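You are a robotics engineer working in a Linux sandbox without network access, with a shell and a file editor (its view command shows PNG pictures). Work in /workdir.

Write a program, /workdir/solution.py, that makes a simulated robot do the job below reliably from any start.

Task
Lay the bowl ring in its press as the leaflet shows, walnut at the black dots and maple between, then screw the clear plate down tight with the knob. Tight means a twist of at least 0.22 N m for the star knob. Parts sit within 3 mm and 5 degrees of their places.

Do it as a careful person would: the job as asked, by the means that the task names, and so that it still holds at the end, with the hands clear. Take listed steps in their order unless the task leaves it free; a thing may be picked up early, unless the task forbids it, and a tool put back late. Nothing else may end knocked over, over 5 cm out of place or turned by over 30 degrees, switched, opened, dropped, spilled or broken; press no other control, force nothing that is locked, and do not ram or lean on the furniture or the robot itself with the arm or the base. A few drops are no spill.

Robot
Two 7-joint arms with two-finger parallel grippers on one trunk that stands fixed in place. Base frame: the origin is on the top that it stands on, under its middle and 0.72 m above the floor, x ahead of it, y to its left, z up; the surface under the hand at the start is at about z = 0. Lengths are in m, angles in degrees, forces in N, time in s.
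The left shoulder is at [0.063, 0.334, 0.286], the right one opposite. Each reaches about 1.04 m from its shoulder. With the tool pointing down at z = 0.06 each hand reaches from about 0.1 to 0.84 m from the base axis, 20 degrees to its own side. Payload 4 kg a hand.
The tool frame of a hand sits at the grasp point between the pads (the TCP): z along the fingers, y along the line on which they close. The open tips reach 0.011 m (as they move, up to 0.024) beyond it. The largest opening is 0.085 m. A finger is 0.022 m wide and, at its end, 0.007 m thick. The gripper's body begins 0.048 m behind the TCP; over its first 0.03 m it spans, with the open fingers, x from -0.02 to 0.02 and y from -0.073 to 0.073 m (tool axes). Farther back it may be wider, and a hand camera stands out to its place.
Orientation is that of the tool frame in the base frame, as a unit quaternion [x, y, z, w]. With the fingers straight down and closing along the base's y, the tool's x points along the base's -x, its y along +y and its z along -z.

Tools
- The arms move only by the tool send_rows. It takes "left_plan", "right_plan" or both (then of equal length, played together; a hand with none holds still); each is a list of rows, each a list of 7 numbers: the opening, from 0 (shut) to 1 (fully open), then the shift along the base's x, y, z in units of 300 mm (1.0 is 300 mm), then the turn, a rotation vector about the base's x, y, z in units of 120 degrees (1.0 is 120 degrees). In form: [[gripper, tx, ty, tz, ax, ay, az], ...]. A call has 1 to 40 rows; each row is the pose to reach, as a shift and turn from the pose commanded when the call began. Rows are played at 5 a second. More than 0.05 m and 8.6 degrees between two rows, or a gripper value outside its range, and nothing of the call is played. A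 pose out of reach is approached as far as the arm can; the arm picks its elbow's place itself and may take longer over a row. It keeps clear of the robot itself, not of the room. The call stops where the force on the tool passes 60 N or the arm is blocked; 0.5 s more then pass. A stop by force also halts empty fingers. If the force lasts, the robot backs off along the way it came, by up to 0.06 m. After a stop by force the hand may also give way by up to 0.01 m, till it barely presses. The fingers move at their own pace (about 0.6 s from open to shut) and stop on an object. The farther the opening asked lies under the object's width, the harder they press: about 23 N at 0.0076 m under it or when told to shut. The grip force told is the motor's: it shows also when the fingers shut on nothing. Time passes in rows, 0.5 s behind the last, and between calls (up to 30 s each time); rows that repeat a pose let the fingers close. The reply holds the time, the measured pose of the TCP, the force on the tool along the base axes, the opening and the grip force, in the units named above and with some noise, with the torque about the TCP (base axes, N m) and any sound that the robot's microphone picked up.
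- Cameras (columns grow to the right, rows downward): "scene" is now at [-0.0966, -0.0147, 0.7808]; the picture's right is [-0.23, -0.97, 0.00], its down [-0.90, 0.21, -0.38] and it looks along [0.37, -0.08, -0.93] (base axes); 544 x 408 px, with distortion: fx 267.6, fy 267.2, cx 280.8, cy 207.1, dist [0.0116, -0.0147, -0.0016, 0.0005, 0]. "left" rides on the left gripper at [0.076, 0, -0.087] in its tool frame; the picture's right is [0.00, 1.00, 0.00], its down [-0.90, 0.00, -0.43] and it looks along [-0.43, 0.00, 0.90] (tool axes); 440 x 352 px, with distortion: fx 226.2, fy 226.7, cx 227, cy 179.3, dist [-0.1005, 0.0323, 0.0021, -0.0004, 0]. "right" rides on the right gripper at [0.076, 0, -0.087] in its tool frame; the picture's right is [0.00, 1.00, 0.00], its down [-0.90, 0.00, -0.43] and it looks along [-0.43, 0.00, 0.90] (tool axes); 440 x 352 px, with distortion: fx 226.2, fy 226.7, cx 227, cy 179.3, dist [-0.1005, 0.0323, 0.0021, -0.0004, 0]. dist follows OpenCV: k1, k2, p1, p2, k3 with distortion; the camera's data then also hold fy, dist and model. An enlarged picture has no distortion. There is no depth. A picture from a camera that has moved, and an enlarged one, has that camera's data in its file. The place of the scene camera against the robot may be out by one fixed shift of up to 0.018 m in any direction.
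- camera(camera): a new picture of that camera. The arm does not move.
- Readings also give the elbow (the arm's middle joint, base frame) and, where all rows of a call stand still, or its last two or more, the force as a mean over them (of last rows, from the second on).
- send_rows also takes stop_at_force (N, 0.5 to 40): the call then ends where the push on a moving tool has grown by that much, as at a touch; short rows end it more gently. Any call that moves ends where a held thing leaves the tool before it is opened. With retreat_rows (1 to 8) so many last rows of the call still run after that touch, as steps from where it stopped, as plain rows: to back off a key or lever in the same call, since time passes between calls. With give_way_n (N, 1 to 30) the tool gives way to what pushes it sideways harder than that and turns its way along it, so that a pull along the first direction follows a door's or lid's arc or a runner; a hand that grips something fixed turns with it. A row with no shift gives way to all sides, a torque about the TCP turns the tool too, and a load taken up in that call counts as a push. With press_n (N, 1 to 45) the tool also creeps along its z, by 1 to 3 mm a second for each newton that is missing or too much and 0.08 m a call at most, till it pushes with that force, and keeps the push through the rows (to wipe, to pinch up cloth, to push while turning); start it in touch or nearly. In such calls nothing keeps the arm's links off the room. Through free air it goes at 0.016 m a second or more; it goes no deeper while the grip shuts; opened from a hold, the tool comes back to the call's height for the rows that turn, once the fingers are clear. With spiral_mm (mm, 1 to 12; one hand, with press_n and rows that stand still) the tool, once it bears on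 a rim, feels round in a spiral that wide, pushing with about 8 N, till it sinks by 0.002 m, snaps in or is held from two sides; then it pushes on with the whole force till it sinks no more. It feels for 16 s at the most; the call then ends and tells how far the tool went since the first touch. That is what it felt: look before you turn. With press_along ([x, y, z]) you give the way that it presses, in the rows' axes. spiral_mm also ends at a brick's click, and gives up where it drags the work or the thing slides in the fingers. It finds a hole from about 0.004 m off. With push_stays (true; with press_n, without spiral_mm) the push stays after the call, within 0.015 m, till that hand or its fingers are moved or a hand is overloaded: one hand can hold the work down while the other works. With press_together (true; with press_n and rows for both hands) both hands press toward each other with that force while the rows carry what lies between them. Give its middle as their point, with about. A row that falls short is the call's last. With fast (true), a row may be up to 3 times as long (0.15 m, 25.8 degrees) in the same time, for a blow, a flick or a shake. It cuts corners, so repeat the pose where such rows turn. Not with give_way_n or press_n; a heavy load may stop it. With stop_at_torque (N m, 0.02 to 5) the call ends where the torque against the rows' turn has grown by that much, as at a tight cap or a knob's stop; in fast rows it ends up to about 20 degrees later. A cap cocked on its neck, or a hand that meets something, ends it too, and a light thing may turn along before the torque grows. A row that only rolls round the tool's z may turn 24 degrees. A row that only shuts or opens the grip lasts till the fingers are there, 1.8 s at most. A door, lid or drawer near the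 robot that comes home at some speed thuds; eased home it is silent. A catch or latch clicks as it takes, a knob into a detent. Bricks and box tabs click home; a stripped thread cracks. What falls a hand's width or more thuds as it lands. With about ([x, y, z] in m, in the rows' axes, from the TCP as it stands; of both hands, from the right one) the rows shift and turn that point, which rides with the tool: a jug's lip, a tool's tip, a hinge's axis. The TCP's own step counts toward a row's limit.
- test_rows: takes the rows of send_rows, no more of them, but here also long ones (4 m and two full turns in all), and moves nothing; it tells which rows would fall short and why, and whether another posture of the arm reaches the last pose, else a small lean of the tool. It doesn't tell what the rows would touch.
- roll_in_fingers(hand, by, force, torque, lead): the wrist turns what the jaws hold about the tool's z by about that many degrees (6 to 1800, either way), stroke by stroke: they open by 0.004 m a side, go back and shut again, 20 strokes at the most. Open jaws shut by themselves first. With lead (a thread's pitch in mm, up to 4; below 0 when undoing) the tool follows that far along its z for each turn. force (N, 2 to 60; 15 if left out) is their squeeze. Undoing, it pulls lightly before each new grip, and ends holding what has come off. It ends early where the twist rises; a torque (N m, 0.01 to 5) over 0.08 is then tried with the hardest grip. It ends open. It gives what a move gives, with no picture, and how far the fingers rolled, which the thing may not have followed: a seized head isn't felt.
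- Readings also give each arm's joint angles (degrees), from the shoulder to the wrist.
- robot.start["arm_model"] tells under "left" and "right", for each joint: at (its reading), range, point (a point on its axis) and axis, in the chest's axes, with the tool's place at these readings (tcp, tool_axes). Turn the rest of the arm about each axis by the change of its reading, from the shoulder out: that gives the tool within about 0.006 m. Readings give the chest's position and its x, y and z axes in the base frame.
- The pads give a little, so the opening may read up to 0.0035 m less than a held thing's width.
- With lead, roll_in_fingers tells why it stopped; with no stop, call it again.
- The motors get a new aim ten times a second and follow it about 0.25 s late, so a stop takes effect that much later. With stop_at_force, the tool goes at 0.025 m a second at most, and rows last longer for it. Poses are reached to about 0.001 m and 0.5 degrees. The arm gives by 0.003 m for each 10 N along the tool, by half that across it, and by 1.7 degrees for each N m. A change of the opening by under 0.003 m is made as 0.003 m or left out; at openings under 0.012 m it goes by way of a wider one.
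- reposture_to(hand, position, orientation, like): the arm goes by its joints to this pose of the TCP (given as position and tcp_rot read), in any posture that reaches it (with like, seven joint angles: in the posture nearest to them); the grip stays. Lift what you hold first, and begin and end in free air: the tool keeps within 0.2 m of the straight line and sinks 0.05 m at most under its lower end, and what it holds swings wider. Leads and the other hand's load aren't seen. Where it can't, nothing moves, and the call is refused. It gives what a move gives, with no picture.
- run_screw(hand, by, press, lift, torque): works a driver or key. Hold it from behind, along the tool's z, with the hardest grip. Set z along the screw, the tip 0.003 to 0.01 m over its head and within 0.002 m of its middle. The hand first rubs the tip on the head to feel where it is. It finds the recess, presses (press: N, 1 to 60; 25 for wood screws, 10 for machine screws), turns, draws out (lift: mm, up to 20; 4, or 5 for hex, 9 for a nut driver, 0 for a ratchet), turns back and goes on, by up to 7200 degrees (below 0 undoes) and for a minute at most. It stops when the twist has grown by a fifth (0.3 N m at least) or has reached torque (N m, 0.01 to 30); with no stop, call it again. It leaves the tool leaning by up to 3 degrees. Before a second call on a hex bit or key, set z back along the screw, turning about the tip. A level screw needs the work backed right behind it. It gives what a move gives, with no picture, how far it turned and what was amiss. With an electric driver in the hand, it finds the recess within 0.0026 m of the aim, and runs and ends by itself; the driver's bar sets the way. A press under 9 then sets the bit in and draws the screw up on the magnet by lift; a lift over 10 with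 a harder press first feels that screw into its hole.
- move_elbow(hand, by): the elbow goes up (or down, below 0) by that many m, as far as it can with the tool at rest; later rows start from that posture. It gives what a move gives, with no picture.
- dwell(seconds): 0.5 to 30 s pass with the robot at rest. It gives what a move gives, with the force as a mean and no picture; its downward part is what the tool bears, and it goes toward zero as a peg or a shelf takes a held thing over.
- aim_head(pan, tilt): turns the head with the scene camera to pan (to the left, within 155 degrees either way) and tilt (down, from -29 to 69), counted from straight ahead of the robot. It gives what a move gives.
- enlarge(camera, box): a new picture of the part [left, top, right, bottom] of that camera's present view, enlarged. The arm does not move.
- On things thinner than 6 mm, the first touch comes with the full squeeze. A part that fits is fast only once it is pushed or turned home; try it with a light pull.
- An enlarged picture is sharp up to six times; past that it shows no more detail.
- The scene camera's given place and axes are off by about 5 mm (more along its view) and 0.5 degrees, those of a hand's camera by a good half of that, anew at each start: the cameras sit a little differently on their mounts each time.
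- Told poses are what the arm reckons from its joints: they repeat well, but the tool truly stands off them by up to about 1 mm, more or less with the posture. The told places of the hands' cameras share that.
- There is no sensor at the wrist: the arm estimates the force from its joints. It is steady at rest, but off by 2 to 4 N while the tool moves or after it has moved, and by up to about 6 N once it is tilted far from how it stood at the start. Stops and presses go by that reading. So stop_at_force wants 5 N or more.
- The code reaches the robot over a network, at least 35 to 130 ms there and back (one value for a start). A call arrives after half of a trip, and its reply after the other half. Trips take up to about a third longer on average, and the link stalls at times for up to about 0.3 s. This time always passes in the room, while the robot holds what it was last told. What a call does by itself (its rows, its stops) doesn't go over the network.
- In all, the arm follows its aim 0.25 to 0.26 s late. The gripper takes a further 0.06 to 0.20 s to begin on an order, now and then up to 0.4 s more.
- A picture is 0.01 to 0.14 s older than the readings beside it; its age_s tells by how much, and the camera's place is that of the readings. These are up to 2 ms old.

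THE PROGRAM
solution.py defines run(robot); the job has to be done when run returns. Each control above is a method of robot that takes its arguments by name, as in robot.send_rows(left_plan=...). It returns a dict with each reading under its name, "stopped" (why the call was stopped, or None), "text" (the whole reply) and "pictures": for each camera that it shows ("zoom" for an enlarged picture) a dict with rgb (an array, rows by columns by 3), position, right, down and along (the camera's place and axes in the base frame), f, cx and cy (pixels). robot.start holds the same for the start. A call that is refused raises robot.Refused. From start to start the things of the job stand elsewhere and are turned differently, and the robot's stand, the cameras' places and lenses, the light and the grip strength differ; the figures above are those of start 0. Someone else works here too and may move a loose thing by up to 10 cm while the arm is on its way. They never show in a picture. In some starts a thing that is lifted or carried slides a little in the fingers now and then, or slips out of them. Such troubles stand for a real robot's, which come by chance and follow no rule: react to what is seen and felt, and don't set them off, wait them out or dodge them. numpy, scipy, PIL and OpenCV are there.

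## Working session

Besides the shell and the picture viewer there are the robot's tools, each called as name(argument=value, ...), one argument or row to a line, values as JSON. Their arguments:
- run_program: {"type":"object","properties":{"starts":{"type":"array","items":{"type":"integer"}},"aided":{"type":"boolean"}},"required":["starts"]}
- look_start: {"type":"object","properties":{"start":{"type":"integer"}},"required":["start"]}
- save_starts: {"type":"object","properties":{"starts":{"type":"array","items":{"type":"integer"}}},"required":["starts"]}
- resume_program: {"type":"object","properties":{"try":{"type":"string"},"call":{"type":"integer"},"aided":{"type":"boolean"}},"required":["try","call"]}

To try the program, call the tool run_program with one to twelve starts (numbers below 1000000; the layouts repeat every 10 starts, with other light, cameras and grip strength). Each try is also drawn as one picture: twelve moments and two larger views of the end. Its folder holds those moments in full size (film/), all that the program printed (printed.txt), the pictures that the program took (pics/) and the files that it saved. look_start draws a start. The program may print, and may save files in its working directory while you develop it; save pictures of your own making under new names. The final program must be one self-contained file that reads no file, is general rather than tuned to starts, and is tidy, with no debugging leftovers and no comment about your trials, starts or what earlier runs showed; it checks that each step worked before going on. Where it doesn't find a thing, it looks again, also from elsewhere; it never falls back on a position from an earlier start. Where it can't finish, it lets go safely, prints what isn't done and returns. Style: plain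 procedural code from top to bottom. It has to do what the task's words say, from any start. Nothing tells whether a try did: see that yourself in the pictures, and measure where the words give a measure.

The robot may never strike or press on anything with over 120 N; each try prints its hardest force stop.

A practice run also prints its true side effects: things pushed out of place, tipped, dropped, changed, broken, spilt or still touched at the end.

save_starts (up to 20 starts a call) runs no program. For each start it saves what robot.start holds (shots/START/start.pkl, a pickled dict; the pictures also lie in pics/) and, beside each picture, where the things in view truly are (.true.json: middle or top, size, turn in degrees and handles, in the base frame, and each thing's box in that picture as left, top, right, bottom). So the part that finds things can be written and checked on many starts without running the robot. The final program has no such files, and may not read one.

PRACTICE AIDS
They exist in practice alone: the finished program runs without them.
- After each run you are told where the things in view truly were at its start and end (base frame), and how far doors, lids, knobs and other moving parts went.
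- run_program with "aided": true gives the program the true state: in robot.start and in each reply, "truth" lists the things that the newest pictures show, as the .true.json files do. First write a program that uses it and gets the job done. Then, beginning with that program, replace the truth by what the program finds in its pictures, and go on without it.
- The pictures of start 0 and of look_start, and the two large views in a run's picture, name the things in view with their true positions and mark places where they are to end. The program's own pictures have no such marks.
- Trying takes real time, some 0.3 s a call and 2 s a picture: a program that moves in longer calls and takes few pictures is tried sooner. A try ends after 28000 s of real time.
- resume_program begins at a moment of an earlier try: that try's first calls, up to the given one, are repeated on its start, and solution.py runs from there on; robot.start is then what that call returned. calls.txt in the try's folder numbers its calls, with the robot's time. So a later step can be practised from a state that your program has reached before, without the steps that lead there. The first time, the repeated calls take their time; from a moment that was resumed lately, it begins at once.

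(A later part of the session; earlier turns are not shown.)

```bash
cd /workdir && cat src/f_scan.py src/f_survey.py src/dev.py; cat w/build.sh w/pr.sh w/ed.py w/t19.py w/t9.py w/lib.py
```

```text
# ---------------------------------------------------------------- the press in three dimensions

def slot_pose(job, slot):
    heading = job.press_heading + 45 * slot
    return job.press + SLOT_CIRCLE * level(heading) + up(BOARD_TOP + 0.011), turn("Z", heading)


def covered(points, outline, pose, margin=0.0):
    """Which points lie over an upright convex outline, widened by a margin."""
    corners = np.array(outline)
    sides = np.roll(corners, -1, axis=0) - corners
    normals = sides[:, ::-1] * [1, -1] / np.linalg.norm(sides, axis=1, keepdims=True)
    local = ((points - pose[0]) @ pose[1])[..., :2]
    return np.all(local @ normals.T < np.sum(corners * normals, axis=1) + margin, axis=-1)


def known_heights(job, points):
    """How high the press, with what has been laid in it, stands over the points."""
    press, heights = press_pose(job), np.zeros(points.shape[:-1])
    for apothem, corners, height in ((BOARD_HALF, 4, BOARD_TOP), (0.078, 8, FENCE_TOP),
                                     (0.065, 8, BOARD_TOP), (0.0345, 8, 0.024)):
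        outline = polygon(apothem / np.cos(np.pi / corners), corners, 180 / corners)
        heights[covered(points, outline, press)] = height
    for slot in job.laid:
        heights[covered(points, shape_of("maple").outline, slot_pose(job, slot), 0.0005)] = RING_TOP
    if job.plate_on:
        heights[covered(points, polygon(shape_of("plate").radius, 16), press)] = PLATE_TOP
        heights[covered(points, shape_of("plate").outline, press)] = BOSS_TOP
    heights[covered(points, polygon(0.0045, 8), press)] = ROD_TOP
    return heights


def view_all_round(job, middle):
    """Pictures of a place from as many sides as the main hand can take them."""
    hand, pictures = job.main, []
    park(job, OTHER[hand])
    set_opening(job, hand, FULL_OPENING)
    postures = []
    for heading in range(0, 360, 60):
        point = middle + 0.02 * level(heading - 90)
        postures.append(posture_over(job, hand, point, 0.185, (0, 12), (heading, heading + 25)))
    postures = [q for q in postures if q is not None]
    postures.sort(key=lambda q: -q[6] * np.sign(job.reading[hand + "_joint angles"][6]))
    for q in postures:
        travel(job, hand, q)
        pictures.append(take_picture(job, hand, middle + up(0.03), SCAN_HALF))
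    if len(pictures) < 3:
        raise Trouble("the press cannot be viewed from enough sides")
    return pictures


def compare_views(pictures, middle):
    """For each millimetre cube over a place: how much the views of it disagree, and its tints."""
    grid = ground_grid(middle, SCAN_HALF, SCAN_HALF, 0.001)
    images = []
    for picture in pictures:
        image = tints_against_bench(picture)
        grain = image[..., 2] - cv2.GaussianBlur(image[..., 2], (0, 0), 4)
        images.append(np.dstack([cv2.GaussianBlur(image, (0, 0), 1), 0.2 * np.tanh(grain / 0.05)]))
    discord, colours = [], []
    for height in np.arange(0, SCAN_HEIGHT, 0.001):
        views = np.array([sample(image, project(picture, grid + up(height)))
                          for image, picture in zip(images, pictures)])
        ranked, count = np.sort(views, axis=0), np.isfinite(views).sum(0, keepdims=True)
        median = (np.take_along_axis(ranked, (count - 1) // 2, 0)
                  + np.take_along_axis(ranked, count // 2, 0))[0] / 2
        misfit = np.abs(views - median) @ np.float32([1, 0, 0.3, 1])
        discord.append(np.fmin(misfit, 0.15).mean(0))
        colours.append(np.nan_to_num(median[..., :3]).astype(np.float16))
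    return SimpleNamespace(grid=grid, discord=np.array(discord), colours=np.array(colours))


def slot_content(job, scan, slot):
    """The wood of the segment that sits level and fully down in a slot, or None."""
    pose = slot_pose(job, slot)
    core = covered(scan.grid, shape_of("maple").outline, pose, -0.004)
    left = (scan.grid - pose[0]) @ pose[1][:, 1] > 0
    heights = [0.001 * scan.discord[:, core & half].mean(1).argmin() for half in (left, ~left)]
    tint = np.median(scan.colours[round(RING_TOP * 1000), core].astype(float), axis=0)
    print("   slot", slot, np.round(heights, 3), tint.round(2))
    return wood_of(tint) if np.allclose(heights, RING_TOP - 0.0005, atol=0.003) else None


def surface_of(kind):
    """Points about 3 mm apart on a part's surface, and their normals times their areas."""
    shape = shape_of(kind)
    flat = ground_grid(np.zeros(3), 0.03, 0.03, 0.003).reshape(-1, 3)
    flat = flat[covered(flat, shape.outline, (np.zeros(3), np.eye(3)))]
    patches = [(point + up(side * shape.half), up(side * 9e-6)) for point in flat for side in (1, -1)]
    rim = prism(shape.outline, 0)
    for start, end in zip(rim, np.roll(rim, -1, axis=0)):
        pieces = 1 + int(np.linalg.norm(end - start) / 0.004)
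        for k, share in product(range(pieces), (-0.8, -0.4, 0, 0.4, 0.8)):
            patches.append((start + (k + 0.5) / pieces * (end - start) + up(share * shape.half),
                            np.cross(end - start, up(0.4 * shape.half)) / pieces))
    return np.array(patches).transpose(1, 0, 2)


def find_stray(job, scan, kind):
    """A part posed to explain where the views contradict the press as it is known, or None.

    Random poses are bred: the best are kept and nudged, less in each round.
    """
    known = (known_heights(job, scan.grid) * 1000).round().astype(int)
    unexplained = gaussian_filter(np.take_along_axis(scan.discord, known[None], 0)[0], 2)
    gain = cv2.morphologyEx(unexplained, cv2.MORPH_OPEN, disc(13)) - scan.discord
    redness = scan.colours[..., 1] - 0.4 * scan.colours[..., 0]
    gain[(scan.colours[..., 0] < WARM) | ((redness > RED) != (kind == "knob"))] = -0.03
    gain[:, beyond_leaflet(job, scan.grid)] = -0.03
    gain[np.arange(len(gain))[:, None, None] < known + 5] = -0.03
    points, areas = surface_of(kind)
    rough = gaussian_filter(gain, (1.5, 3, 3))
    seeds = job.random.choice(np.argwhere(rough >= np.percentile(rough, 99.8)), 6000)
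    positions = scan.grid[seeds[:, 1], seeds[:, 2]]
    positions[:, 2] = 0.001 * seeds[:, 0] - shape_of(kind).half
    axes = Rotation.from_quat(job.random.normal(size=(len(seeds), 4))).as_matrix()
    for blur, spreads in ((2, (6, 5, 4, 4, 3, 3)), (1, (3, 2, 2, 1.5, 1.5, 1, 1, 0.7, 0.7, 0.5))):
        volume = gaussian_filter(gain, blur)
        for spread in spreads:
            cells = positions[:, None] + points @ axes.transpose(0, 2, 1) - scan.grid[0, 0]
            x, y, z = (1000 * cells).round().astype(int).transpose(2, 0, 1)
            x, y = np.clip([x, y], 0, len(known) - 1)
            facing = 1e6 * np.maximum(axes[:, 2] @ areas.T, 0)
            scores = np.sum(volume[np.clip(z, 0, len(gain) - 1), x, y] * facing, axis=1)
            scores -= 0.1 * np.clip(known[x, y] - z - 1, 0, 5).sum(1)
            best = np.argsort(-scores)[:150]
            nudges = job.random.normal(0, 0.001 * spread, (1500, 6))
            nudges[:150] = 0
            positions = np.tile(positions[best], (10, 1)) + 0.6 * nudges[:, :3]
            axes = (Rotation.from_rotvec(nudges[:, 3:] / 0.025).as_matrix()
                    @ np.tile(axes[best], (10, 1, 1)))
    print("stray", kind, positions[0].round(3), axes[0][:, 2].round(2), round(scores.max(), 1))
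    if scores.max() < STRAY_EVIDENCE[kind]:
        return None
    if kind in WOODS:
        top = (z[best[0]].clip(0, len(gain) - 1), x[best[0]], y[best[0]])
        kind = wood_of(np.median(scan.colours[top][facing[best[0]] > 1].astype(float), axis=0))
    right_way_up = axes[0] @ turn("X", 180 * (axes[0][2, 2] < 0))
    return SimpleNamespace(kind=kind, position=positions[0], axes=right_way_up,
                           clutter=np.zeros((0, 3)))


# ---------------------------------------------------------------- getting to know the bench

def begin(robot):
    """The state that the steps share."""
    job = SimpleNamespace(robot=robot, reading=dict(robot.start), aim={}, opening={},
                          lens=dict(robot.start["pictures"]), load=np.zeros((0, 4)),
                          random=np.random.default_rng(0), press_heading=None, seen=[], empty=[],
                          held=None, laid=set(), plate_on=False, knob_on=False, in_doubt=False,
                          plate_astray=False, tight=False)
    job.bench, job.bare = ground_grid(np.array([0.25, 0, 0]), 0.3, 0.6, BENCH_CELL), False
    job.mount_error = {camera: np.zeros(6) for camera in job.lens}
    for hand in SIDE:
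        job.aim[hand] = position, axes = tool_pose(job, hand)
        job.opening[hand] = FULL_OPENING
        lens = job.lens[hand]
        job.lens[hand] = dict(lens, position=(lens["position"] - position) @ axes,
                              **{key: lens[key] @ axes for key in ("right", "down", "along")})
    return job


def survey(job):
    """Find the wall, the leaflet and the press, and choose the hand that works at the press."""
    for pan, tilt in ((None, None), (0, 62), (25, 62), (-25, 62), (0, 50)):
        if pan is not None:
            job.robot.aim_head(pan=pan, tilt=tilt)
            job.lens["scene"] = take_picture(job, "scene")
        job.wall, job.leaflet = find_room(job.lens["scene"])
        job.press = find_press(job.lens["scene"])
        if job.wall and job.leaflet and job.press is not None:
            job.main = "right" if job.press[1] > 0 else "left"
            return
    raise Trouble("the press and its leaflet are not in sight")


def dot_places(x, y, heading):
    return np.array([[x, y, FENCE_TOP] + DOT_CIRCLE * level(heading + 90 * k) for k in range(4)])


def calibrate(job):
    """View the dots from several sides to learn the press's pose and how the main camera sits."""
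    hand, views = job.main, []
    park(job, OTHER[hand])
    postures = []
    for closing in range(0, 360, 30):
        axes = tool_axes(level(closing))
        q = best_posture(job, hand, job.press + up(0.17) - 0.01 * axes[:, 0], axes)[0]
        if q is not None:
            postures.append(q)
    postures.sort(key=lambda q: -q[6] * np.sign(job.reading[hand + "_joint angles"][6]))
    for first in (1, 0, 2):
        for q in postures[first::3]:
            travel(job, hand, q)
            picture = take_picture(job, hand, job.press + up(FENCE_TOP), 0.12)
            dots = find_dots(picture, job.press)
            if dots is not None:
                views.append((picture, dots))
        if len(views) >= 3:
            break
    else:
        raise Trouble("the dots of the press are not in sight")

    def misfit(unknown):
        places = dot_places(*unknown[:3])
        errors = [unknown[3:6] / 0.006, unknown[6:] / 0.01]
        for picture, dots in views:
            nearest = np.linalg.norm(dots[:, None] - places, axis=2).argmin(1)
            errors.append(project(remounted(picture, unknown[3:]), places[nearest])
                          - project(picture, dots))
        return np.concatenate(errors, axis=None)

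    dots = views[0][1]
    guess = [*dots.mean(0)[:2], wrap(heading_of(dots[0] - dots[2]), 90), *np.zeros(6)]
    found = least_squares(misfit, guess, x_scale="jac", loss="soft_l1").x
    print("calibrated", len(views), found.round(5).tolist(), np.abs(misfit(found)).max().round(2))
    shift = np.array([*found[:2], 0]) - job.press
    job.press, job.press_heading = job.press + shift, found[2]
    job.mount_error[hand] = found[3:]
    job.mount_error["scene"][:3] = [shift @ job.lens["scene"][key]
                                    for key in ("right", "down", "along")]
    job.wall.middle, job.leaflet.middle = job.wall.middle + shift, job.leaflet.middle + shift


def scan_bench(job, camera):
    """Spot the loose parts in a whole picture, and note where the blue top shows bare."""
    picture = take_picture(job, camera)
    if camera == "scene":
        view = sample(tints_against_bench(picture), project(picture, job.bench))
        job.bare |= (view[..., 0] < 0.17) & (view[..., 2] > -0.9)
    return spot_parts(job, picture)


def look_at(job, camera, near):
    """The parts that a close picture shows around a place, the nearest first."""
    picture, parts = take_picture(job, camera, near, 0.09), []
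    for spot in spot_parts(job, picture):
        part = locate_part(job, picture, spot) if apart(spot.position, near) < 0.035 else None
        print("   look", camera, spot.kind, spot.position[:2].round(3), part and (part.kind, part.position.round(4), round(heading_of(part.axes[:, 0]) - 90, 1), part.axes[2].round(2), round(part.fit, 2), part.others))
        if part and part.fit > 0.45:
            parts.append(part)
    return sorted(parts, key=lambda part: apart(part.position, near))


def viewpoints(job):
    """Bring one camera after another to bear on the bench, and name it each time."""
    for hand in SIDE:
        park(job, hand)
    yield "scene"
    side = -SIDE[job.main]
    for height in (0.24, 0.16):
        for x, y in ((0.2, 0.52), (0.2, 0.3), (-0.05, 0.5), (0.42, 0.45), (0.0, 0.13), (0.35, 0.1),
                     (0.2, -0.1), (0.0, -0.13), (0.4, -0.25), (0.2, -0.45)):
            for hand in (OTHER[job.main], job.main):
                q = posture_over(job, hand, np.array([x, y * side, 0]), height)
                if q is not None:
                    park(job, OTHER[hand])
                    set_opening(job, hand, FULL_OPENING)
                    travel(job, hand, q)
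                    yield hand
                    break


def remember(job, part):
    job.seen = [old for old in job.seen if apart(old.position, part.position) > 0.02] + [part]


def find_part(job, kind):
    """A loose part of a kind: one seen earlier on, else the first that a search turns up.

    The scene camera is not believed about places that proved empty from close by.
    """
    search = viewpoints(job)
    while not any(part.kind == kind for part in job.seen):
        camera = next(search, None)
        if camera is None:
            job.empty, job.in_doubt = [], True
            raise Trouble(f"no loose {kind} is in sight")
        for spot in scan_bench(job, camera):
            known = [old.position for old in job.seen] + (job.empty if camera == "scene" else [])
            if all(apart(place, spot.position) > 0.015 for place in known):
                for part in look_at(job, camera, spot.position):
                    remember(job, part)
    distances = [apart(part.position, job.press) if part.kind == kind else np.inf
                 for part in job.seen]
    return job.seen.pop(int(np.argmin(distances)))




import pickle, time
_run = run
class _Proxy:
    def __init__(s, robot):
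        s._r = robot; s.start = robot.start; s.Refused = robot.Refused; s.log = [('start', {}, robot.start)]
    def __getattr__(s, name):
        def call(**kw):
            try:
                r = getattr(s._r, name)(**kw)
            except s._r.Refused as e:
                print('   REFUSED', name, e); raise
            s.log.append((name, kw, r))
            h = kw.get('hand') or ('left' if 'left_plan' in kw else 'right')
            if h + '_position' in r:
                extra = [l for l in r['text'].split('\n') if not l.startswith(('left_', 'right_', 'chest', 'head', 'time', 'left joints', 'right joints'))]
                if name == 'roll_in_fingers': extra.append(str(r[h + '_wrist_torque']))
                print('   #%d %s %.1fs %s' % (len(s.log) - 1, name[:5], r['time_s'], h[0]), r[h + '_position'], r[h + '_ft_force'], r[h + '_width'], r[h + '_grip_force'], [int(a) for a in r[h + '_joint angles']], *extra)
            else:
                print('   #%d %s' % (len(s.log) - 1, name), r['text'][:200] if name == 'test_rows' else '')
            return r
        return call
def run(robot):
    p = _Proxy(robot); t = time.time()
    try:
        _run(p)
    finally:
        pickle.dump(p.log, open('log.pkl', 'wb')); print('real', round(time.time() - t))

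def revive(robot, name, found=None):
    L = pickle.load(open(f'/workdir/runs/{name}/log.pkl', 'rb'))
    job = begin(SimpleNamespace(start=L[0][2])); survey(job); del L
    if found is None:
        line = [l for l in open(f'/workdir/runs/{name}/printed.txt') if l.startswith('calibrated')][0]
        found = eval(line[line.index('['):line.index(']') + 1])
    found = np.array(found); shift = np.array([*found[:2], 0]) - job.press
    job.press, job.press_heading = job.press + shift, found[2]
    job.mount_error[job.main] = found[3:]
    job.mount_error["scene"][:3] = [shift @ job.lens["scene"][key] for key in ("right", "down", "along")]
    job.wall.middle, job.leaflet.middle = job.wall.middle + shift, job.leaflet.middle + shift
    job.robot = robot; job.reading.update(robot.start)
    for h in SIDE: job.aim[h] = tool_pose(job, h); job.opening[h] = min(0.085, job.reading[h + '_width'])
    return job
#!/bin/bash
cd /workdir; cat src/[a-k]_*.py > w/sol.py; cat w/sol.py $1 src/dev.py > solution.py; python3 -m py_compile solution.py
#!/bin/bash
# summary of a run's printout
grep -vE '^   #|^   (fence|first|look scene)' runs/$1/printed.txt | sed -E 's/np.float64//g; s/array//g; s/, \[\(.*$//' | cut -c1-170
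def sub(f,a,b):
    f='/workdir/src/'+f
    s=open(f).read(); assert s.count(a)==1,(f,a,s.count(a)); open(f,'w').write(s.replace(a,b))
import sys,pickle,json; sys.path.insert(0,'w')
from sol import *
L=pickle.load(open('runs/025_start8/log.pkl','rb'))
job=begin(SimpleNamespace(start=L[0][2])); survey(job)
for i in (3,5,7,9,11): print(find_dots(L[i][2]['pictures']['zoom'],job.press).mean(0))
for k in range(20):
    s=pickle.load(open(f'shots/{k}/start.pkl','rb')); job=begin(SimpleNamespace(start=s)); survey(job)
    true=np.array([round((job.press[0]-0.01)/0.05)*0.05+0.01,round(job.press[1]/0.05)*0.05,0]); sh=true-job.press
    job.press=true; job.wall.middle=job.wall.middle+sh; job.leaflet.middle=job.leaflet.middle+sh; job.press_heading=0
    out=[]
    for slot in range(8):
        place,seated=slot_pose(job,slot); g=-1
        for sgn in (1,-1):
            for sw in (0,-12,12,-25,25,-40,40):
                qs=[solve_arm(job.main,place*[1,1,0]+up(z),tool_axes(sgn*seated[:,0]),sw) for z in (HOVER,0.052)]
                if all(q is not None for q in qs): g=max(g,clearance(job,job.main,np.array(qs),PARKED).min())
        out.append(round(g*1000))
    print(k,true[:2].round(2),(sh[:2]*1000).round(),out)
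import sys,pickle,json,time; sys.path.insert(0,'w')
from sol import *
np.set_printoptions(precision=2,suppress=True,linewidth=200)
K={'walnut segment':'walnut','maple segment':'maple','press plate':'plate','star knob':'knob'}
for k in range(10):
    s=pickle.load(open(f'shots/{k}/start.pkl','rb'))
    job=begin(SimpleNamespace(start=s)); survey(job); job.press_heading=0; t0=time.time()
    o=OTHER[job.main]
    r=plan_route(job,o,PARKED); job.reading[o+'_joint angles']=PARKED
    print(k,job.main,len(r),[round(best_posture(job,job.main,job.press+up(0.17)-0.01*tool_axes(level(c))[:,0],tool_axes(level(c)))[1],1) for c in range(0,360,30)],round(time.time()-t0,1))
    tr={tuple(t['centre']):t for kk in (k,k+10) for c in ('scene','left','right') for t in json.load(open(f'shots/{kk}/pics/000_{c}.true.json'))['things'] if t['name'] in K}
    out=[]
    for t in tr.values():
        kind=K[t['name']]; part=SimpleNamespace(kind=kind,position=np.array([*t['centre'][:2],rest_height(kind,np.eye(3))]),axes=turn('Z',t['yaw']+90),flat=True,clutter=np.zeros((0,3)))
        t0=time.time()
        try:
            g=plan_grasp(job,part,0 if kind in WOODS else None); out.append(f"{kind[0]}{g.hand[0].upper()}{g.pitch}{'d' if g.direct else '-'}{g.cost:.1f}")
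        except Trouble as e: out.append(f'FAIL {kind} {t["centre"]}')
    print('    ',out, round(time.time()-t0,1))
import numpy as np, cv2, pickle, json
from scipy.spatial.transform import Rotation as Rot
def project(pic,P):
    P=np.asarray(P,float); d=P-pic['position']
    z=d@pic['along']; x=d@pic['right']/z; y=d@pic['down']/z
    if 'dist' in pic:
        k1,k2,p1,p2,k3=pic['dist']; r2=x*x+y*y; g=1+k1*r2+k2*r2**2+k3*r2**3
        x,y=x*g+2*p1*x*y+p2*(r2+2*x*x), y*g+p1*(r2+2*y*y)+2*p2*x*y
    return np.stack([pic['f']*x+pic['cx'],pic.get('fy',pic['f'])*y+pic['cy']],-1)
def ortho(pic,x0,x1,y0,y1,res,z=0):
    xs=np.arange(x1,x0,-res); ys=np.arange(y1,y0,-res)
    X,Y=np.meshgrid(xs,ys,indexing='ij')
    uv=project(pic,np.stack([X,Y,np.full_like(X,z)],-1)).astype(np.float32)
    return cv2.remap(pic['rgb'],uv[...,0],uv[...,1],cv2.INTER_CUBIC)
def load(f): return [list(r['pictures'].values())[0] for t,r in pickle.load(open(f,'rb')) if t in('zoom','cam')]
def ray(p,uv):
    K=np.array([[p['f'],0,p['cx']],[0,p.get('fy',p['f']),p['cy']],[0,0,1]])
    x,y=cv2.undistortPoints(np.array([[uv]],float),K,p.get('dist',np.zeros(5)))[0,0]
    d=p['along']+x*p['right']+y*p['down']; return p['position'],d/np.linalg.norm(d)
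def onz(r,z): return (r[0]+r[1]*(z-r[0][2])/r[1][2]).round(3)
def ony(r,y): return (r[0]+r[1]*(y-r[0][1])/r[1][1]).round(3)
```

```bash
cd /workdir && cat src/x9.py; ls runs | tail -20; cut -c1-260 runs/027_start3/printed.txt | tail -40; cat src/x7.py src/x8.py
```

```text
import re
def run(robot):
    job = begin(robot); survey(job); job.press = np.array([0.16, 0.2, 0]); job.press_heading = 0
    hand = job.main
    park(job, 'left')
    col = np.array([0.06, 0.33, 0])
    for head in (135, 315, 90, 45, 225):
        axes = tool_axes(level(head))
        set_opening(job, hand, 0.085)
        travel(job, hand, best_posture(job, hand, job.press + np.array([0.02, -0.02, HOVER]), axes)[0])
        p0 = job.aim[hand][0]
        for op in (0.085, 0.04, 0.028):
            set_opening(job, hand, op)
            for pitch in ((0, 13, -13, 26, -26) if op == 0.04 and head in (135, 315) else (0,)):
                out = []
                tw = axes[:, 1] * pitch / 120
                for z in (0.17, 0.125, 0.085, 0.052):
                    end = job.press + 0.1 * level(135) + up(z)
                    rows = [[op / 0.085, *(up(z - HOVER) / 0.3), *tw], [op / 0.085, *((end - p0) / 0.3), *tw]]
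                    t = robot._r.test_rows(right_plan=rows)['text']
                    m = re.search(r'row (\d+): ([^;]*); short by ([\d.]+) m and ([\d.]+)', t)
                    out.append(m and (m[1], m[2][-12:], round(100 - 1000 * float(m[3])), m[4]))
                print(head, op, pitch, out)
012_start7
013_start4
014_start4
015_start7
016_start7
017_start5
018_start5
019_start5
020_start5
021_start5
022_start5
023_start5
024_start0
024_start1
025_start2
025_start3
025_start6
025_start8
026_start3
027_start3
135 0.04 -26 [('2', "robot's body", 60, '0.0'), ('2', "robot's body", 60, '0.0'), ('2', "robot's body", 61, '0.0'), ('2', "robot's body", 61, '0.0')]
   #6 send_ 18.4s r [0.1801, 0.1803, 0.1249] [0.8, 2.0, -0.9] 0.0281 0.0 [74, 39, -3, 85, 2, 55, 146]
135 0.028 0 [('2', 'he other arm', 40, '0.0'), ('2', "robot's body", 43, '0.0'), ('2', "robot's body", 43, '0.0'), ('2', "robot's body", 43, '0.0')]
   #7 send_ 20.6s r [0.1801, 0.1803, 0.1249] [0.9, 2.1, -0.9] 0.0847 0.1 [74, 39, -3, 85, 2, 55, 146]
   #8 repos 30.3s r [0.1797, 0.18, 0.1248] [1.1, 1.1, -0.6] 0.0847 0.1 [76, 39, 0, 85, 0, 55, -31]
   #9 send_ 31.5s r [0.1797, 0.18, 0.1247] [1.1, 1.1, -0.6] 0.0847 0.0 [76, 39, 0, 85, 0, 55, -31]
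315 0.085 0 [('2', 'he other arm', 33, '0.0'), ('2', "robot's body", 35, '0.0'), ('2', "robot's body", 35, '0.0'), ('2', "robot's body", 35, '0.0')]
   #10 send_ 33.6s r [0.1797, 0.18, 0.1247] [1.1, 1.1, -0.6] 0.0403 0.0 [76, 39, 0, 85, 0, 55, -31]
315 0.04 0 [('2', 'he other arm', 39, '0.0'), ('2', "robot's body", 41, '0.0'), ('2', "robot's body", 41, '0.0'), ('2', "robot's body", 41, '0.0')]
315 0.04 13 [('2', 'he other arm', 47, '0.0'), ('2', 'he other arm', 48, '0.0'), ('2', "robot's body", 49, '0.0'), ('2', "robot's body", 49, '0.0')]
315 0.04 -13 [('2', 'he other arm', 36, '0.0'), ('2', "robot's body", 40, '0.0'), ('2', "robot's body", 40, '0.0'), ('2', "robot's body", 40, '0.0')]
315 0.04 26 [('2', "robot's body", 60, '0.0'), ('2', 'he other arm', 60, '0.0'), ('2', "robot's body", 61, '0.0'), ('2', "robot's body", 49, '0.0')]
315 0.04 -26 [('2', 'he other arm', 37, '0.0'), ('2', "robot's body", 40, '0.0'), ('2', "robot's body", 40, '0.0'), ('2', "robot's body", 40, '0.0')]
   #11 send_ 37.4s r [0.1797, 0.18, 0.1247] [1.1, 1.1, -0.5] 0.0283 0.0 [76, 39, 0, 85, 0, 55, -31]
315 0.028 0 [('2', 'he other arm', 40, '0.0'), ('2', "robot's body", 43, '0.0'), ('2', "robot's body", 43, '0.0'), ('2', "robot's body", 43, '0.0')]
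   #12 send_ 39.5s r [0.1798, 0.18, 0.1247] [1.1, 1.1, -0.6] 0.0852 0.1 [76, 39, 0, 85, 0, 55, -31]
   #13 repos 47.0s r [0.1797, 0.1799, 0.1252] [1.1, 1.6, -1.1] 0.0852 0.2 [74, 39, -3, 85, 2, 55, 101]
   #14 send_ 48.3s r [0.1796, 0.1799, 0.1251] [1.1, 1.6, -1.1] 0.0852 0.0 [74, 39, -3, 85, 2, 55, 101]
90 0.085 0 [('2', 'he other arm', 45, '0.0'), ('2', 'he other arm', 45, '0.0'), ('2', 'he other arm', 44, '0.0'), ('2', "robot's body", 44, '0.0')]
   #15 send_ 50.7s r [0.1796, 0.1799, 0.1251] [1.1, 1.5, -1.1] 0.0401 0.0 [74, 39, -3, 85, 2, 55, 101]
90 0.04 0 [('2', 'he other arm', 48, '0.0'), ('2', 'he other arm', 45, '0.0'), ('2', 'he other arm', 44, '0.0'), ('2', "robot's body", 44, '0.0')]
   #16 send_ 52.7s r [0.1796, 0.1799, 0.1251] [1.1, 1.4, -1.1] 0.0281 0.1 [74, 39, -3, 85, 2, 55, 101]
90 0.028 0 [('2', 'he other arm', 49, '0.0'), ('2', 'he other arm', 45, '0.0'), ('2', 'he other arm', 44, '0.0'), ('2', "robot's body", 44, '0.0')]
   #17 send_ 55.0s r [0.1797, 0.1799, 0.1251] [1.1, 1.4, -1.0] 0.0852 0.0 [74, 39, -3, 85, 2, 55, 101]
   #18 repos 58.0s r [0.1798, 0.1803, 0.1247] [-0.8, 1.7, -0.7] 0.0852 0.1 [76, 39, -1, 85, 0, 55, 57]
   #19 send_ 59.3s r [0.1799, 0.1802, 0.1247] [-0.8, 1.8, -0.6] 0.0852 0.0 [76, 39, -1, 85, 0, 55, 57]
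45 0.085 0 [('2', 'he other arm', 6, '0.0'), ('2', 'he other arm', 9, '0.0'), ('2', "robot's body", 12, '0.0'), ('2', "robot's body", 12, '0.0')]
   #20 send_ 61.4s r [0.1799, 0.1803, 0.1246] [-0.6, 1.8, -0.6] 0.0396 0.1 [76, 39, -1, 85, 0, 55, 57]
45 0.04 0 [('2', 'he other arm', 6, '0.0'), ('2', 'he other arm', 9, '0.0'), ('2', "robot's body", 12, '0.0'), ('2', "robot's body", 12, '0.0')]
   #21 send_ 63.3s r [0.1799, 0.1802, 0.1246] [-0.6, 1.8, -0.7] 0.0276 0.1 [76, 39, -1, 85, 0, 55, 57]
45 0.028 0 [('2', 'he other arm', 6, '0.0'), ('2', 'he other arm', 9, '0.0'), ('2', "robot's body", 12, '0.0'), ('2', "robot's body", 12, '0.0')]
   #22 send_ 65.5s r [0.1799, 0.1803, 0.1246] [-0.6, 1.8, -0.6] 0.0852 0.1 [76, 39, -1, 85, 0, 55, 57]
   #23 repos 75.4s r [0.1799, 0.1798, 0.1247] [0.5, 1.9, -0.8] 0.0852 0.0 [76, 39, 0, 85, 0, 55, -121]
   #24 send_ 76.6s r [0.18, 0.1799, 0.1248] [0.5, 1.9, -0.8] 0.0852 0.1 [76, 39, 0, 85, 0, 55, -121]
225 0.085 0 [('2', 'he other arm', 48, '0.0'), ('2', 'he other arm', 51, '0.0'), ('2', "robot's body", 55, '0.0'), ('2', "robot's body", 55, '0.0')]
   #25 send_ 78.7s r [0.1799, 0.18, 0.1248] [0.5, 1.8, -0.9] 0.0396 0.0 [76, 39, 0, 85, 0, 55, -121]
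225 0.04 0 [('2', 'he other arm', 48, '0.0'), ('2', 'he other arm', 51, '0.0'), ('2', "robot's body", 55, '0.0'), ('2', "robot's body", 55, '0.0')]
   #26 send_ 80.6s r [0.18, 0.18, 0.1248] [0.5, 1.9, -0.7] 0.0276 0.0 [76, 39, 0, 85, 0, 55, -121]
225 0.028 0 [('2', 'he other arm', 48, '0.0'), ('2', 'he other arm', 51, '0.0'), ('2', "robot's body", 55, '0.0'), ('2', "robot's body", 55, '0.0')]
real 65


def run(robot):
    job = revive(robot, '017_start5')
    job.laid = set(range(8)); job.plate_on = True
    hand = job.main
    print(is_down(job, 'plate'))
    job.seen = [SimpleNamespace(kind='knob', position=np.array([0.4533, 0.0189, 0.0165]), axes=turn('Z', 5), clutter=np.zeros((0, 3)))]
    for off in (0.004, 0.0025, 0.0015, 0):
        OFF[0] = off
        try:
            start_knob(job); break
        except Trouble as t:
            print('T', off, t); free_hands(job)
    work(job); stand_clear(job)


def run(robot):
    job = revive(robot, '017_start5')
    job.laid = set(range(8)); job.plate_on = True; job.knob_on = True
    hand = job.main
    def show(tag):
        r = robot._r.camera(camera=hand)
        t = [t for t in r.get('truth') or [] if 'knob' in t['name'] or 'plate' in t['name']]
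        print('>>', tag, job.reading[hand + '_wrist_torque'], job.reading[hand + '_grip_force'], [(x['yaw'], x['foot_top_z']) for x in t])
    show('open')
    for lim in (0.3, 0.4, 0.5, 0.5, 0.6, 0.6, 2, 2):
        twist_about_rod(job, 9, 3); show('idle')
        set_opening(job, hand, SHUT); show('shut')
        r = twist_about_rod(job, 30, 3, stop_at_torque=lim); show(f'stop {lim}')
        set_opening(job, hand, KNOB_WIDTH + 0.02); show('open')
```

```bash
cd /workdir && grep -n "knob at" runs/025_start2/printed.txt; sed -n '/knob at/,+22p' runs/025_start2/printed.txt | cut -c1-330 | head -60; for r in 024_start1 025_start6; do echo == $r; sed -n '/knob at/,+4p' runs/$r/printed.txt | cut -c1-300; done
```

```text
484:   knob at 0.0014
   knob at 0.0014
   #353 send_ 734.2s l [0.2598, -0.1999, 0.1067] [-1.0, 2.2, 5.1] 0.0416 27.4 [42, 59, -59, 75, 50, 73, 107]
   #354 send_ 735.2s l [0.2599, -0.1999, 0.1067] [0.2, -4.0, -11.6] 0.0416 28.1 [42, 59, -59, 75, 50, 73, 107]
Mishap: the knob did not take the thread.
   #355 send_ 736.0s l [0.2599, -0.1999, 0.1068] [1.8, -10.8, -31.6] 0.0416 27.9 [42, 59, -59, 74, 50, 73, 107]
   #356 camera 
   set aside at [ 0.11  -0.18   0.017] [0. 0. 1.]
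   #357 repos 738.0s l [0.2518, -0.1925, 0.1442] [-1.1, -3.1, 3.0] 0.0129 0.1 [46, 51, -48, 73, 38, 72, 119] stopped (left hand): the held thing left the tool; the commanded pose is now the measured one
Mishap: stopped (left hand): the held thing left the tool; the commanded pose is now the measured one.
   #358 send_ 739.4s l [0.2518, -0.1905, 0.1404] [-1.3, -2.3, 0.1] 0.0248 0.0 [46, 52, -48, 73, 38, 72, 119]
   #359 send_ 741.3s l [0.2518, -0.1905, 0.1403] [-1.3, -2.3, 0.1] 0.0851 0.0 [46, 52, -48, 73, 38, 72, 119]
   #360 repos 744.2s l [0.2771, -0.2099, 0.1851] [-0.8, -1.0, -0.2] 0.0851 0.1 [68, 42, 0, 66, 0, 71, 141]
   #361 enlarge 
   #362 repos 748.0s l [0.2772, -0.1901, 0.1845] [0.8, -0.9, -0.8] 0.0851 0.0 [67, 40, 0, 71, 0, 68, 83]
   #363 enlarge 
   #364 repos 752.0s l [0.2599, -0.1798, 0.185] [1.0, -0.3, -0.3] 0.0851 0.1 [67, 38, -1, 75, 0, 66, 21]
   #365 enlarge 
   #366 repos 755.9s l [0.2419, -0.1896, 0.1847] [-1.0, 0.4, 1.3] 0.0851 0.2 [70, 38, 0, 74, 0, 67, -40]
   #367 enlarge 
   #368 repos 759.8s l [0.2423, -0.2099, 0.1853] [1.6, -2.2, 0.1] 0.0851 0.0 [71, 40, 1, 69, 0, 69, -100]
   #369 enlarge 
   #370 repos 763.6s l [0.2594, -0.22, 0.1852] [1.0, 0.0, -0.3] 0.0851 0.2 [71, 42, 2, 65, -1, 71, -159]
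   #371 enlarge 
== 024_start1
   knob at 0.0019
   #326 send_ 705.6s r [0.3099, 0.1496, 0.107] [-2.9, -4.2, 5.6] 0.0416 26.2 [92, 53, 58, 84, -46, 68, -117]
   #327 send_ 706.9s r [0.3099, 0.1496, 0.107] [-1.2, -1.2, -2.1] 0.0416 25.9 [92, 53, 57, 84, -46, 68, -117] stopped in row 1 (right hand): the force on the tool changed by as much as was asked; the commanded pose now lies on the row's line, as far along as the tool got
   #328 send_ 708.5s r [0.3104, 0.1507, 0.1067] [0.4, -0.9, 0.0] 0.0535 0.1 [92, 53, 57, 83, -46, 68, -118]
   #329 send_ 709.4s r [0.3099, 0.1508, 0.1255] [0.1, 0.0, -0.4] 0.0535 0.0 [92, 51, 58, 82, -44, 70, -119]
== 025_start6
   knob at 0.0008
   #297 send_ 630.9s r [0.2608, 0.1987, 0.1062] [-3.2, -3.4, 8.7] 0.0429 33.1 [96, 55, 56, 78, -46, 70, -107]
   #298 send_ 632.3s r [0.2608, 0.1987, 0.1062] [-1.2, -0.2, -1.5] 0.0429 32.8 [96, 55, 56, 78, -46, 70, -107] stopped in row 1 (right hand): the force on the tool changed by as much as was asked; the commanded pose now lies on the row's line, as far along as the tool got
   #299 send_ 633.6s r [0.2615, 0.1993, 0.1061] [-0.4, 0.6, -0.3] 0.0557 0.0 [96, 55, 56, 78, -46, 70, -107]
   #300 send_ 634.4s r [0.2609, 0.1994, 0.1252] [0.1, 1.9, -1.3] 0.0557 0.0 [96, 53, 57, 77, -44, 72, -108]
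```

```bash
cd /workdir && for r in 025_start2 025_start6 024_start1; do echo == $r; w/pr.sh $r | grep -v "look" | head -70; done
```

```text
== 025_start2
calibrated 4 [0.25972, -0.19986, -0.10136, 1e-05, -0.00253, 0.00871, -0.00443, -0.00134, -0.00063] 1.45
grasp walnut left 0 [-0.3  -0.95 -0.  ] 0.028 True 0.0 1.3
   depth 0.0072
grasp walnut left 0 [ 0.04  1.   -0.  ] 0.028 True 0.0 1.7
   depth 0.0071
grasp walnut left 39 [-0.98 -0.19  0.  ] 0.028 False 0.0 11.3
   set aside at [ 0.13  -0.06   0.011] [-0.  0.  1.]
grasp walnut left 0 [-0.38  0.93 -0.  ] 0.028 True 0.0 2.6
   depth 0.0074
grasp walnut left 0 [-0.97  0.25 -0.  ] 0.028 True 0.0 0.6
   depth 0.007
grasp maple right 0 [ 0.71 -0.71 -0.  ] 0.028 False 0.0 5.3
   set aside at [ 0.35  -0.04   0.011] [0. 0. 1.]
grasp maple left 0 [-1.    0.09  0.  ] 0.028 True 0.0 1.4
   depth 0.0039
   depth 0.0039
Mishap: the maple did not go into its place.
   set aside at [ 0.35  -0.04   0.011] [0. 0. 1.]
   slot 0 [0.041 0.041] [ 0.85  0.44 -0.4 ]
   slot 1 [0.021 0.02 ] [0.72 0.26 0.06]
   slot 2 [0.041 0.04 ] [ 0.71  0.39 -0.32]
   slot 3 [0.02  0.019] [0.73 0.27 0.09]
   slot 4 [0.04 0.04] [ 0.62  0.35 -0.14]
   slot 5 [0.019 0.02 ] [0.69 0.26 0.22]
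   slot 6 [0.04 0.04] [ 0.73  0.4  -0.21]
   slot 7 [0.019 0.021] [0.72 0.26 0.12]
stray maple [ 0.202 -0.116  0.052] [-0.61 -0.8   0.  ] -18.5
grasp maple left 0 [-0.57 -0.82 -0.  ] 0.028 True 0.0 0.7
   depth 0.0068
grasp maple left 0 [ 0.66 -0.75  0.  ] 0.028 True 0.0 1.4
   depth 0.007
grasp maple left 0 [-0.97  0.24 -0.  ] 0.028 True 0.0 0.8
   depth 0.0069
grasp maple right 0 [-0.44  0.9  -0.  ] 0.028 False 0.0 5.2
   set aside at [ 0.13  -0.06   0.011] [0. 0. 1.]
grasp maple left 0 [-0.57 -0.82 -0.  ] 0.028 True 0.0 1.5
Mishap: the maple did not come along.
   slot 0 [0.04 0.04] [ 0.84  0.44 -0.39]
   slot 1 [0.04 0.04] [0.64 0.24 0.49]
   slot 2 [0.039 0.039] [ 0.69  0.38 -0.31]
   slot 3 [0.041 0.04 ] [0.59 0.23 0.63]
   slot 4 [0.041 0.041] [ 0.61  0.35 -0.13]
   slot 5 [0.04 0.04] [0.58 0.23 0.69]
   slot 6 [0.04 0.04] [ 0.71  0.39 -0.2 ]
   slot 7 [0.02  0.021] [0.72 0.26 0.1 ]
stray maple [ 0.215 -0.106  0.044] [ 0.27 -0.96  0.  ] -18.5
grasp maple left 0 [-0.63 -0.78 -0.  ] 0.028 True 0.0 1.3
   depth 0.0071
   slot 0 [0.04 0.04] [ 0.84  0.44 -0.41]
   slot 1 [0.041 0.041] [0.64 0.24 0.48]
   slot 2 [0.041 0.04 ] [ 0.69  0.38 -0.32]
   slot 3 [0.041 0.041] [0.59 0.23 0.62]
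   slot 4 [0.041 0.041] [ 0.61  0.35 -0.14]
   slot 5 [0.041 0.041] [0.58 0.23 0.68]
   slot 6 [0.041 0.041] [ 0.72  0.4  -0.22]
   slot 7 [0.041 0.041] [0.64 0.24 0.57]
grasp plate right 0 [ 0.56 -0.83 -0.  ] 0.036 False 0.0 5.5
   set aside at [0.23  0.08  0.019] [0. 0. 1.]
grasp plate left 0 [-1.   -0.04  0.  ] 0.036 True 0.0 0.5
   plate at -0.0006
   gap plate [ 0.0003 -0.0002 -0.0018] -0.2 0.61
grasp knob left 26 [-0.78  0.62  0.  ] 0.043 False 0.0 6.8
   set aside at [ 0.11  -0.2    0.017] [-0. -0.  1.]
grasp knob left 0 [ 0.89  0.45 -0.  ] 0.043 True 0.0 0.1
   knob at 0.0014
Mishap: the knob did not take the thread.
   set aside at [ 0.11  -0.18   0.017] [0. 0. 1.]
Mishap: stopped (left hand): the held thing left the tool; the commanded pose is now the measured one.
stray knob [ 0.258 -0.2    0.091] [ 0.28  0.2  -0.94] 8.6
grasp knob left 0 [ 0.43 -0.9  -0.06] 0.043 False 0.0 4.7
== 025_start6
calibrated 4 [0.2611, 0.19934, 0.03997, -0.00128, 3e-05, 0.00201, -0.00215, 0.00183, 0.00107] 0.77
grasp walnut right 0 [ 1.    0.04 -0.  ] 0.028 True 0.0 1.8
   depth 0.0071
grasp walnut right 39 [0.99 0.13 0.  ] 0.05 False 0.0 11.4
   set aside at [0.11  0.16  0.011] [0. 0. 1.]
grasp walnut right 0 [ 1.   -0.04  0.  ] 0.028 True 0.0 1.9
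   depth 0.0068
grasp walnut left 0 [ 0.71 -0.71 -0.  ] 0.028 False 0.0 5.7
   set aside at [0.45  0.14  0.011] [0. 0. 1.]
grasp walnut right 0 [ 1.   -0.09 -0.  ] 0.028 True 0.0 0.8
   depth 0.0071
grasp walnut right 26 [-0.08  1.    0.  ] 0.028 False 0.0 7.3
   set aside at [ 0.17  -0.02   0.011] [0. 0. 1.]
grasp walnut right 0 [0.59 0.81 0.  ] 0.028 True 0.0 1.4
   depth 0.007
grasp maple right 13 [ 0.58 -0.81  0.  ] 0.028 False 0.0 5.4
   set aside at [0.45  0.16  0.011] [0. 0. 1.]
grasp maple right 0 [ 0.98 -0.17 -0.  ] 0.028 True 0.0 1.6
   depth 0.0073
grasp maple right 0 [-0.99 -0.14 -0.  ] 0.028 True 0.0 1.0
   depth 0.0072
grasp maple right 0 [ 1.    0.09 -0.  ] 0.028 True 0.0 0.7
   depth 0.0073
grasp maple left 0 [-0.98 -0.2  -0.  ] 0.028 False 0.0 5.7
   set aside at [ 0.27  -0.1    0.011] [0. 0. 1.]
grasp maple right 0 [0.98 0.19 0.  ] 0.028 True 0.0 1.2
   depth 0.0072
   slot 0 [0.039 0.04 ] [ 0.86  0.44 -0.32]
   slot 1 [0.041 0.041] [0.65 0.25 0.55]
   slot 2 [0.04  0.041] [ 0.8   0.43 -0.3 ]
   slot 3 [0.041 0.041] [0.64 0.25 0.66]
   slot 4 [0.04  0.041] [ 0.68  0.37 -0.09]
   slot 5 [0.041 0.041] [0.62 0.25 0.71]
   slot 6 [0.041 0.041] [ 0.67  0.36 -0.21]
   slot 7 [0.041 0.041] [0.64 0.25 0.62]
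grasp plate left 0 [ 1.   -0.04 -0.  ] 0.036 False 0.0 5.1
   set aside at [0.39  0.    0.019] [0. 0. 1.]
grasp plate right 0 [-0.98  0.22  0.  ] 0.036 True 0.0 0.5
   plate at 0.0004
   gap plate [-0.0004  0.     -0.0004] 10.1 0.63
grasp knob right 0 [-0.96 -0.29 -0.  ] 0.043 True 0.0 0.1
   knob at 0.0008
   gap knob [-0.0003  0.0006  0.0036] 19.6 0.69
   gap knob [-0.0003  0.0005 -0.0022] 31.1 0.71
   twist 0.64
   gap knob [ 0.0002  0.0006 -0.0026] 15.5 0.69
The ring is laid and the plate is screwed down tight.
real 850
== 024_start1
calibrated 4 [0.31028, 0.1508, 0.01475, 0.0017, -0.00136, 0.00338, -0.00161, 0.00096, 5e-05] 0.96
grasp walnut right 0 [ 0.92 -0.4  -0.  ] 0.028 True 0.0 1.9
   depth 0.007
grasp walnut right 0 [-0.95  0.3  -0.  ] 0.028 True 0.0 1.1
   depth 0.007
grasp walnut left 0 [-1.   -0.01  0.  ] 0.028 False 0.0 5.5
   set aside at [0.47  0.02  0.011] [0. 0. 1.]
grasp walnut right 0 [ 1.    0.01 -0.  ] 0.028 True 0.0 0.7
   depth 0.0072
grasp walnut right 0 [-0.17 -0.98  0.  ] 0.028 True 0.0 0.7
   depth 0.0071
grasp maple right 0 [ 0.01 -1.   -0.  ] 0.028 True 0.0 0.8
   depth 0.0069
grasp maple left 0 [ 0.29 -0.96 -0.  ] 0.028 False 0.0 5.3
   set aside at [0.45  0.    0.011] [-0. -0.  1.]
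grasp maple right 26 [ 0.94  0.34 -0.  ] 0.028 False 0.0 8.1
   set aside at [0.11  0.2   0.011] [0. 0. 1.]
grasp maple right 0 [ 0.38  0.93 -0.  ] 0.028 True 0.0 0.8
   depth 0.0066
grasp maple right 0 [-0.52 -0.86  0.  ] 0.028 True 0.0 2.5
   depth 0.0067
grasp maple left 0 [-1.   -0.07  0.  ] 0.028 False 0.0 5.5
   set aside at [ 0.35  -0.24   0.011] [0. 0. 1.]
grasp maple right 0 [ 1.    0.08 -0.  ] 0.028 True 0.0 1.2
Mishap: the maple did not come along.
grasp maple right 0 [-1.    0.01  0.  ] 0.028 True 0.0 1.3
   depth 0.0072
   slot 0 [0.039 0.039] [ 0.75  0.42 -0.3 ]
   slot 1 [0.041 0.041] [0.6  0.24 0.62]
   slot 2 [0.041 0.041] [ 0.68  0.39 -0.2 ]
   slot 3 [0.041 0.042] [0.61 0.24 0.6 ]
   slot 4 [0.041 0.041] [ 0.61  0.35 -0.11]
   slot 5 [0.041 0.041] [0.58 0.24 0.63]
   slot 6 [0.041 0.042] [ 0.59  0.34 -0.25]
   slot 7 [0.041 0.041] [0.64 0.26 0.5 ]
stray maple [0.254 0.206 0.043] [-0.94  0.35 -0.  ] 0.8
grasp plate left 13 [-0.92 -0.38 -0.  ] 0.036 False 2.0 8.8
   set aside at [ 0.21  -0.04   0.019] [0. 0. 1.]
grasp plate right 0 [-0.85 -0.52 -0.  ] 0.036 True 0.0 0.5
   plate at 0.0001
   gap plate [0.0002 0.     0.0001] 7.0 0.62
grasp knob left 0 [ 0.17 -0.99 -0.  ] 0.043 False 0.0 5.6
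   set aside at [ 0.31  -0.16   0.016] [0. 0. 1.]
grasp knob right 0 [-0.33 -0.94 -0.  ] 0.043 True 0.0 0.4
   knob at 0.0019
   gap knob [-0.      0.0002  0.0046] 45.0 0.71
   gap knob [-0.      0.0002 -0.0012] 47.0 0.71
   twist 0.89
   gap knob [-0.0001 -0.0001 -0.0019] 10.9 0.68
The ring is laid and the plate is screwed down tight.
real 887
```

```bash
cd /workdir && grep -n "depth 0.0039" runs/025_start2/printed.txt; awk 'NR>=188 && NR<=222' runs/025_start2/printed.txt | cut -c1-250; grep -hE "^   (fence|first|depth)" runs/02[45]*/printed.txt runs/01*/printed.txt | awk '{printf "%s %s; ", $1, $2} END {print ""}' | sed 's/fence/\nfence/g' | head -120
```

```text
191:   depth 0.0039
193:   depth 0.0039
   #137 send_ 272.8s l [0.2952, -0.1652, 0.0552] [0.4, -1.4, 1.1] 0.0281 27.9 [61, 47, -4, 83, 4, 49, 157] stopped in row 1 (left hand): the force on the tool changed by as much as was asked; the commanded pose now lies on the row's line, as far alon
   first 0.0038
   #138 send_ 277.4s l [0.2959, -0.1658, 0.0551] [0.2, -0.6, 7.6] 0.0281 28.3 [61, 47, -4, 83, 4, 48, 156]
   depth 0.0039
   #139 send_ 281.9s l [0.296, -0.1658, 0.0551] [0.7, -0.3, 9.1] 0.0281 27.9 [61, 47, -5, 83, 5, 48, 156]
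   depth 0.0039
Mishap: the maple did not go into its place.
   #140 send_ 283.5s l [0.2948, -0.1649, 0.1335] [0.3, -2.1, 0.8] 0.0281 27.6 [60, 41, -7, 79, 5, 59, 156]
   #141 camera 
   set aside at [ 0.35  -0.04   0.011] [0. 0. 1.]
   #142 repos 285.3s l [0.3502, -0.0399, 0.1326] [0.0, 0.1, -1.4] 0.0281 27.6 [49, 32, -3, 96, 2, 50, 161]
   #143 send_ 286.6s l [0.3498, -0.0404, 0.0541] [0.1, -1.1, 1.1] 0.0281 27.9 [47, 40, -6, 100, 6, 39, 157]
   #144 send_ 288.3s l [0.3503, -0.0403, 0.0371] [0.9, -1.9, 2.4] 0.0281 27.3 [47, 42, -6, 100, 6, 37, 157] stopped in row 2 (left hand): the force on the tool changed by as much as was asked; the commanded pose now lies on the row's line, as far alo
   #145 send_ 289.7s l [0.3503, -0.0403, 0.037] [1.0, -2.0, 2.2] 0.04 0.1 [47, 42, -6, 100, 6, 37, 157]
   #146 send_ 291.2s l [0.3496, -0.0396, 0.125] [0.7, -0.4, 0.1] 0.04 0.0 [45, 33, -8, 97, 6, 49, 157]
   #147 send_ 292.8s l [0.3498, -0.0397, 0.125] [0.7, -0.4, 0.4] 0.0851 0.0 [45, 33, -8, 96, 6, 49, 157]
   #148 repos 295.0s l [0.2765, -0.2098, 0.1846] [-0.9, -1.1, 0.7] 0.0851 0.0 [67, 42, 0, 66, 0, 71, 142]
   #149 enlarge 
   #150 repos 298.8s l [0.2774, -0.1897, 0.185] [-0.8, -0.6, 0.4] 0.0851 0.1 [67, 39, 1, 71, 0, 68, 83]
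   #151 enlarge 
   #152 repos 302.8s l [0.2598, -0.1798, 0.185] [1.1, -0.4, 1.4] 0.0851 0.1 [67, 37, -1, 75, 0, 66, 21]
   #153 enlarge 
   #154 repos 306.7s l [0.2425, -0.1898, 0.1854] [0.3, -1.0, 0.3] 0.0851 0.0 [70, 38, 0, 74, 0, 67, -40]
   #155 enlarge 
   #156 repos 310.6s l [0.2422, -0.2098, 0.1852] [1.7, -0.6, -0.8] 0.0851 0.1 [71, 40, 1, 69, 0, 69, -100]
   #157 enlarge 
   #158 repos 314.4s l [0.2599, -0.2199, 0.185] [-0.3, -0.6, -0.2] 0.0851 0.1 [71, 42, 2, 65, -1, 71, -159]
   #159 enlarge 
   slot 0 [0.041 0.041] [ 0.85  0.44 -0.4 ]
   slot 1 [0.021 0.02 ] [0.72 0.26 0.06]
   slot 2 [0.041 0.04 ] [ 0.71  0.39 -0.32]
   slot 3 [0.02  0.019] [0.73 0.27 0.09]
   slot 4 [0.04 0.04] [ 0.62  0.35 -0.14]
   slot 5 [0.019 0.02 ] [0.69 0.26 0.22]
   slot 6 [0.04 0.04] [ 0.73  0.4  -0.21]

fence 0.0588; first 0.007; depth 0.0074; 
fence 0.0592; first 0.0069; depth 0.007; 
fence 0.0588; first 0.0073; depth 0.0073; 
fence 0.0587; first 0.0071; depth 0.0068; 
fence 0.0592; first 0.0073; depth 0.0071; 
fence 0.0587; first 0.0074; depth 0.0073; 
fence 0.0591; first 0.0076; depth 0.0074; 
fence 0.0592; first 0.0072; depth 0.0075; 
fence 0.059; first 0.0032; depth 0.007; 
fence 0.0588; first 0.0035; depth 0.007; 
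fence 0.0586; first 0.007; depth 0.0072; 
fence 0.0589; first 0.0071; depth 0.0071; 
fence 0.0591; first 0.0035; depth 0.0069; 
fence 0.0583; first 0.0033; depth 0.0066; 
fence 0.0584; first 0.0037; depth 0.0067; 
fence 0.0591; first 0.0072; depth 0.0072; 
fence 0.0587; first 0.007; depth 0.0072; 
fence 0.0588; first 0.007; depth 0.0071; 
fence 0.0592; first 0.0071; depth 0.0074; 
fence 0.0585; first 0.007; depth 0.007; 
fence 0.059; first 0.0038; depth 0.0039; depth 0.0039; 
fence 0.0617; first 0.0066; depth 0.0068; 
fence 0.059; first 0.007; depth 0.007; 
fence 0.0587; first 0.0068; depth 0.0069; 
fence 0.0587; first 0.0071; depth 0.0071; 
fence 0.0595; first 0.0021; depth 0.0072; 
fence 0.059; first 0.0072; depth 0.0072; 
fence 0.0586; first 0.0036; depth 0.0071; 
fence 0.0588; first 0.0069; depth 0.0069; 
fence 0.0587; first 0.0028; depth 0.0027; depth 0.0072; 
fence 0.0587; first 0.0071; depth 0.0071; 
fence 0.0588; first 0.0072; depth 0.0068; 
fence 0.0589; first 0.0069; depth 0.0071; 
fence 0.0591; first 0.0073; depth 0.007; 
fence 0.0592; first 0.0072; depth 0.0073; 
fence 0.0612; first 0.007; depth 0.0072; 
fence 0.0589; first 0.0071; depth 0.0073; 
fence 0.0607; first 0.007; depth 0.0072; 
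fence 0.059; depth 0.0036; depth 0.0073; 
fence 0.0589; depth 0.0026; depth 0.0056; depth 0.0056; 
fence 0.0618; depth 0.0036; depth 0.0075; 
fence 0.0585; first 0.007; depth 0.0072; 
fence 0.0588; first 0.0072; depth 0.0072; 
fence 0.0586; first 0.0071; depth 0.0073; 
fence 0.0589; first 0.007; depth 0.0073; 
fence 0.0585; first 0.007; depth 0.007; 
fence 0.0593; first 0.0071; depth 0.0073; 
fence 0.0587; first 0.0069; depth 0.0067; 
fence 0.0589; first 0.0069; depth 0.0072; 
```

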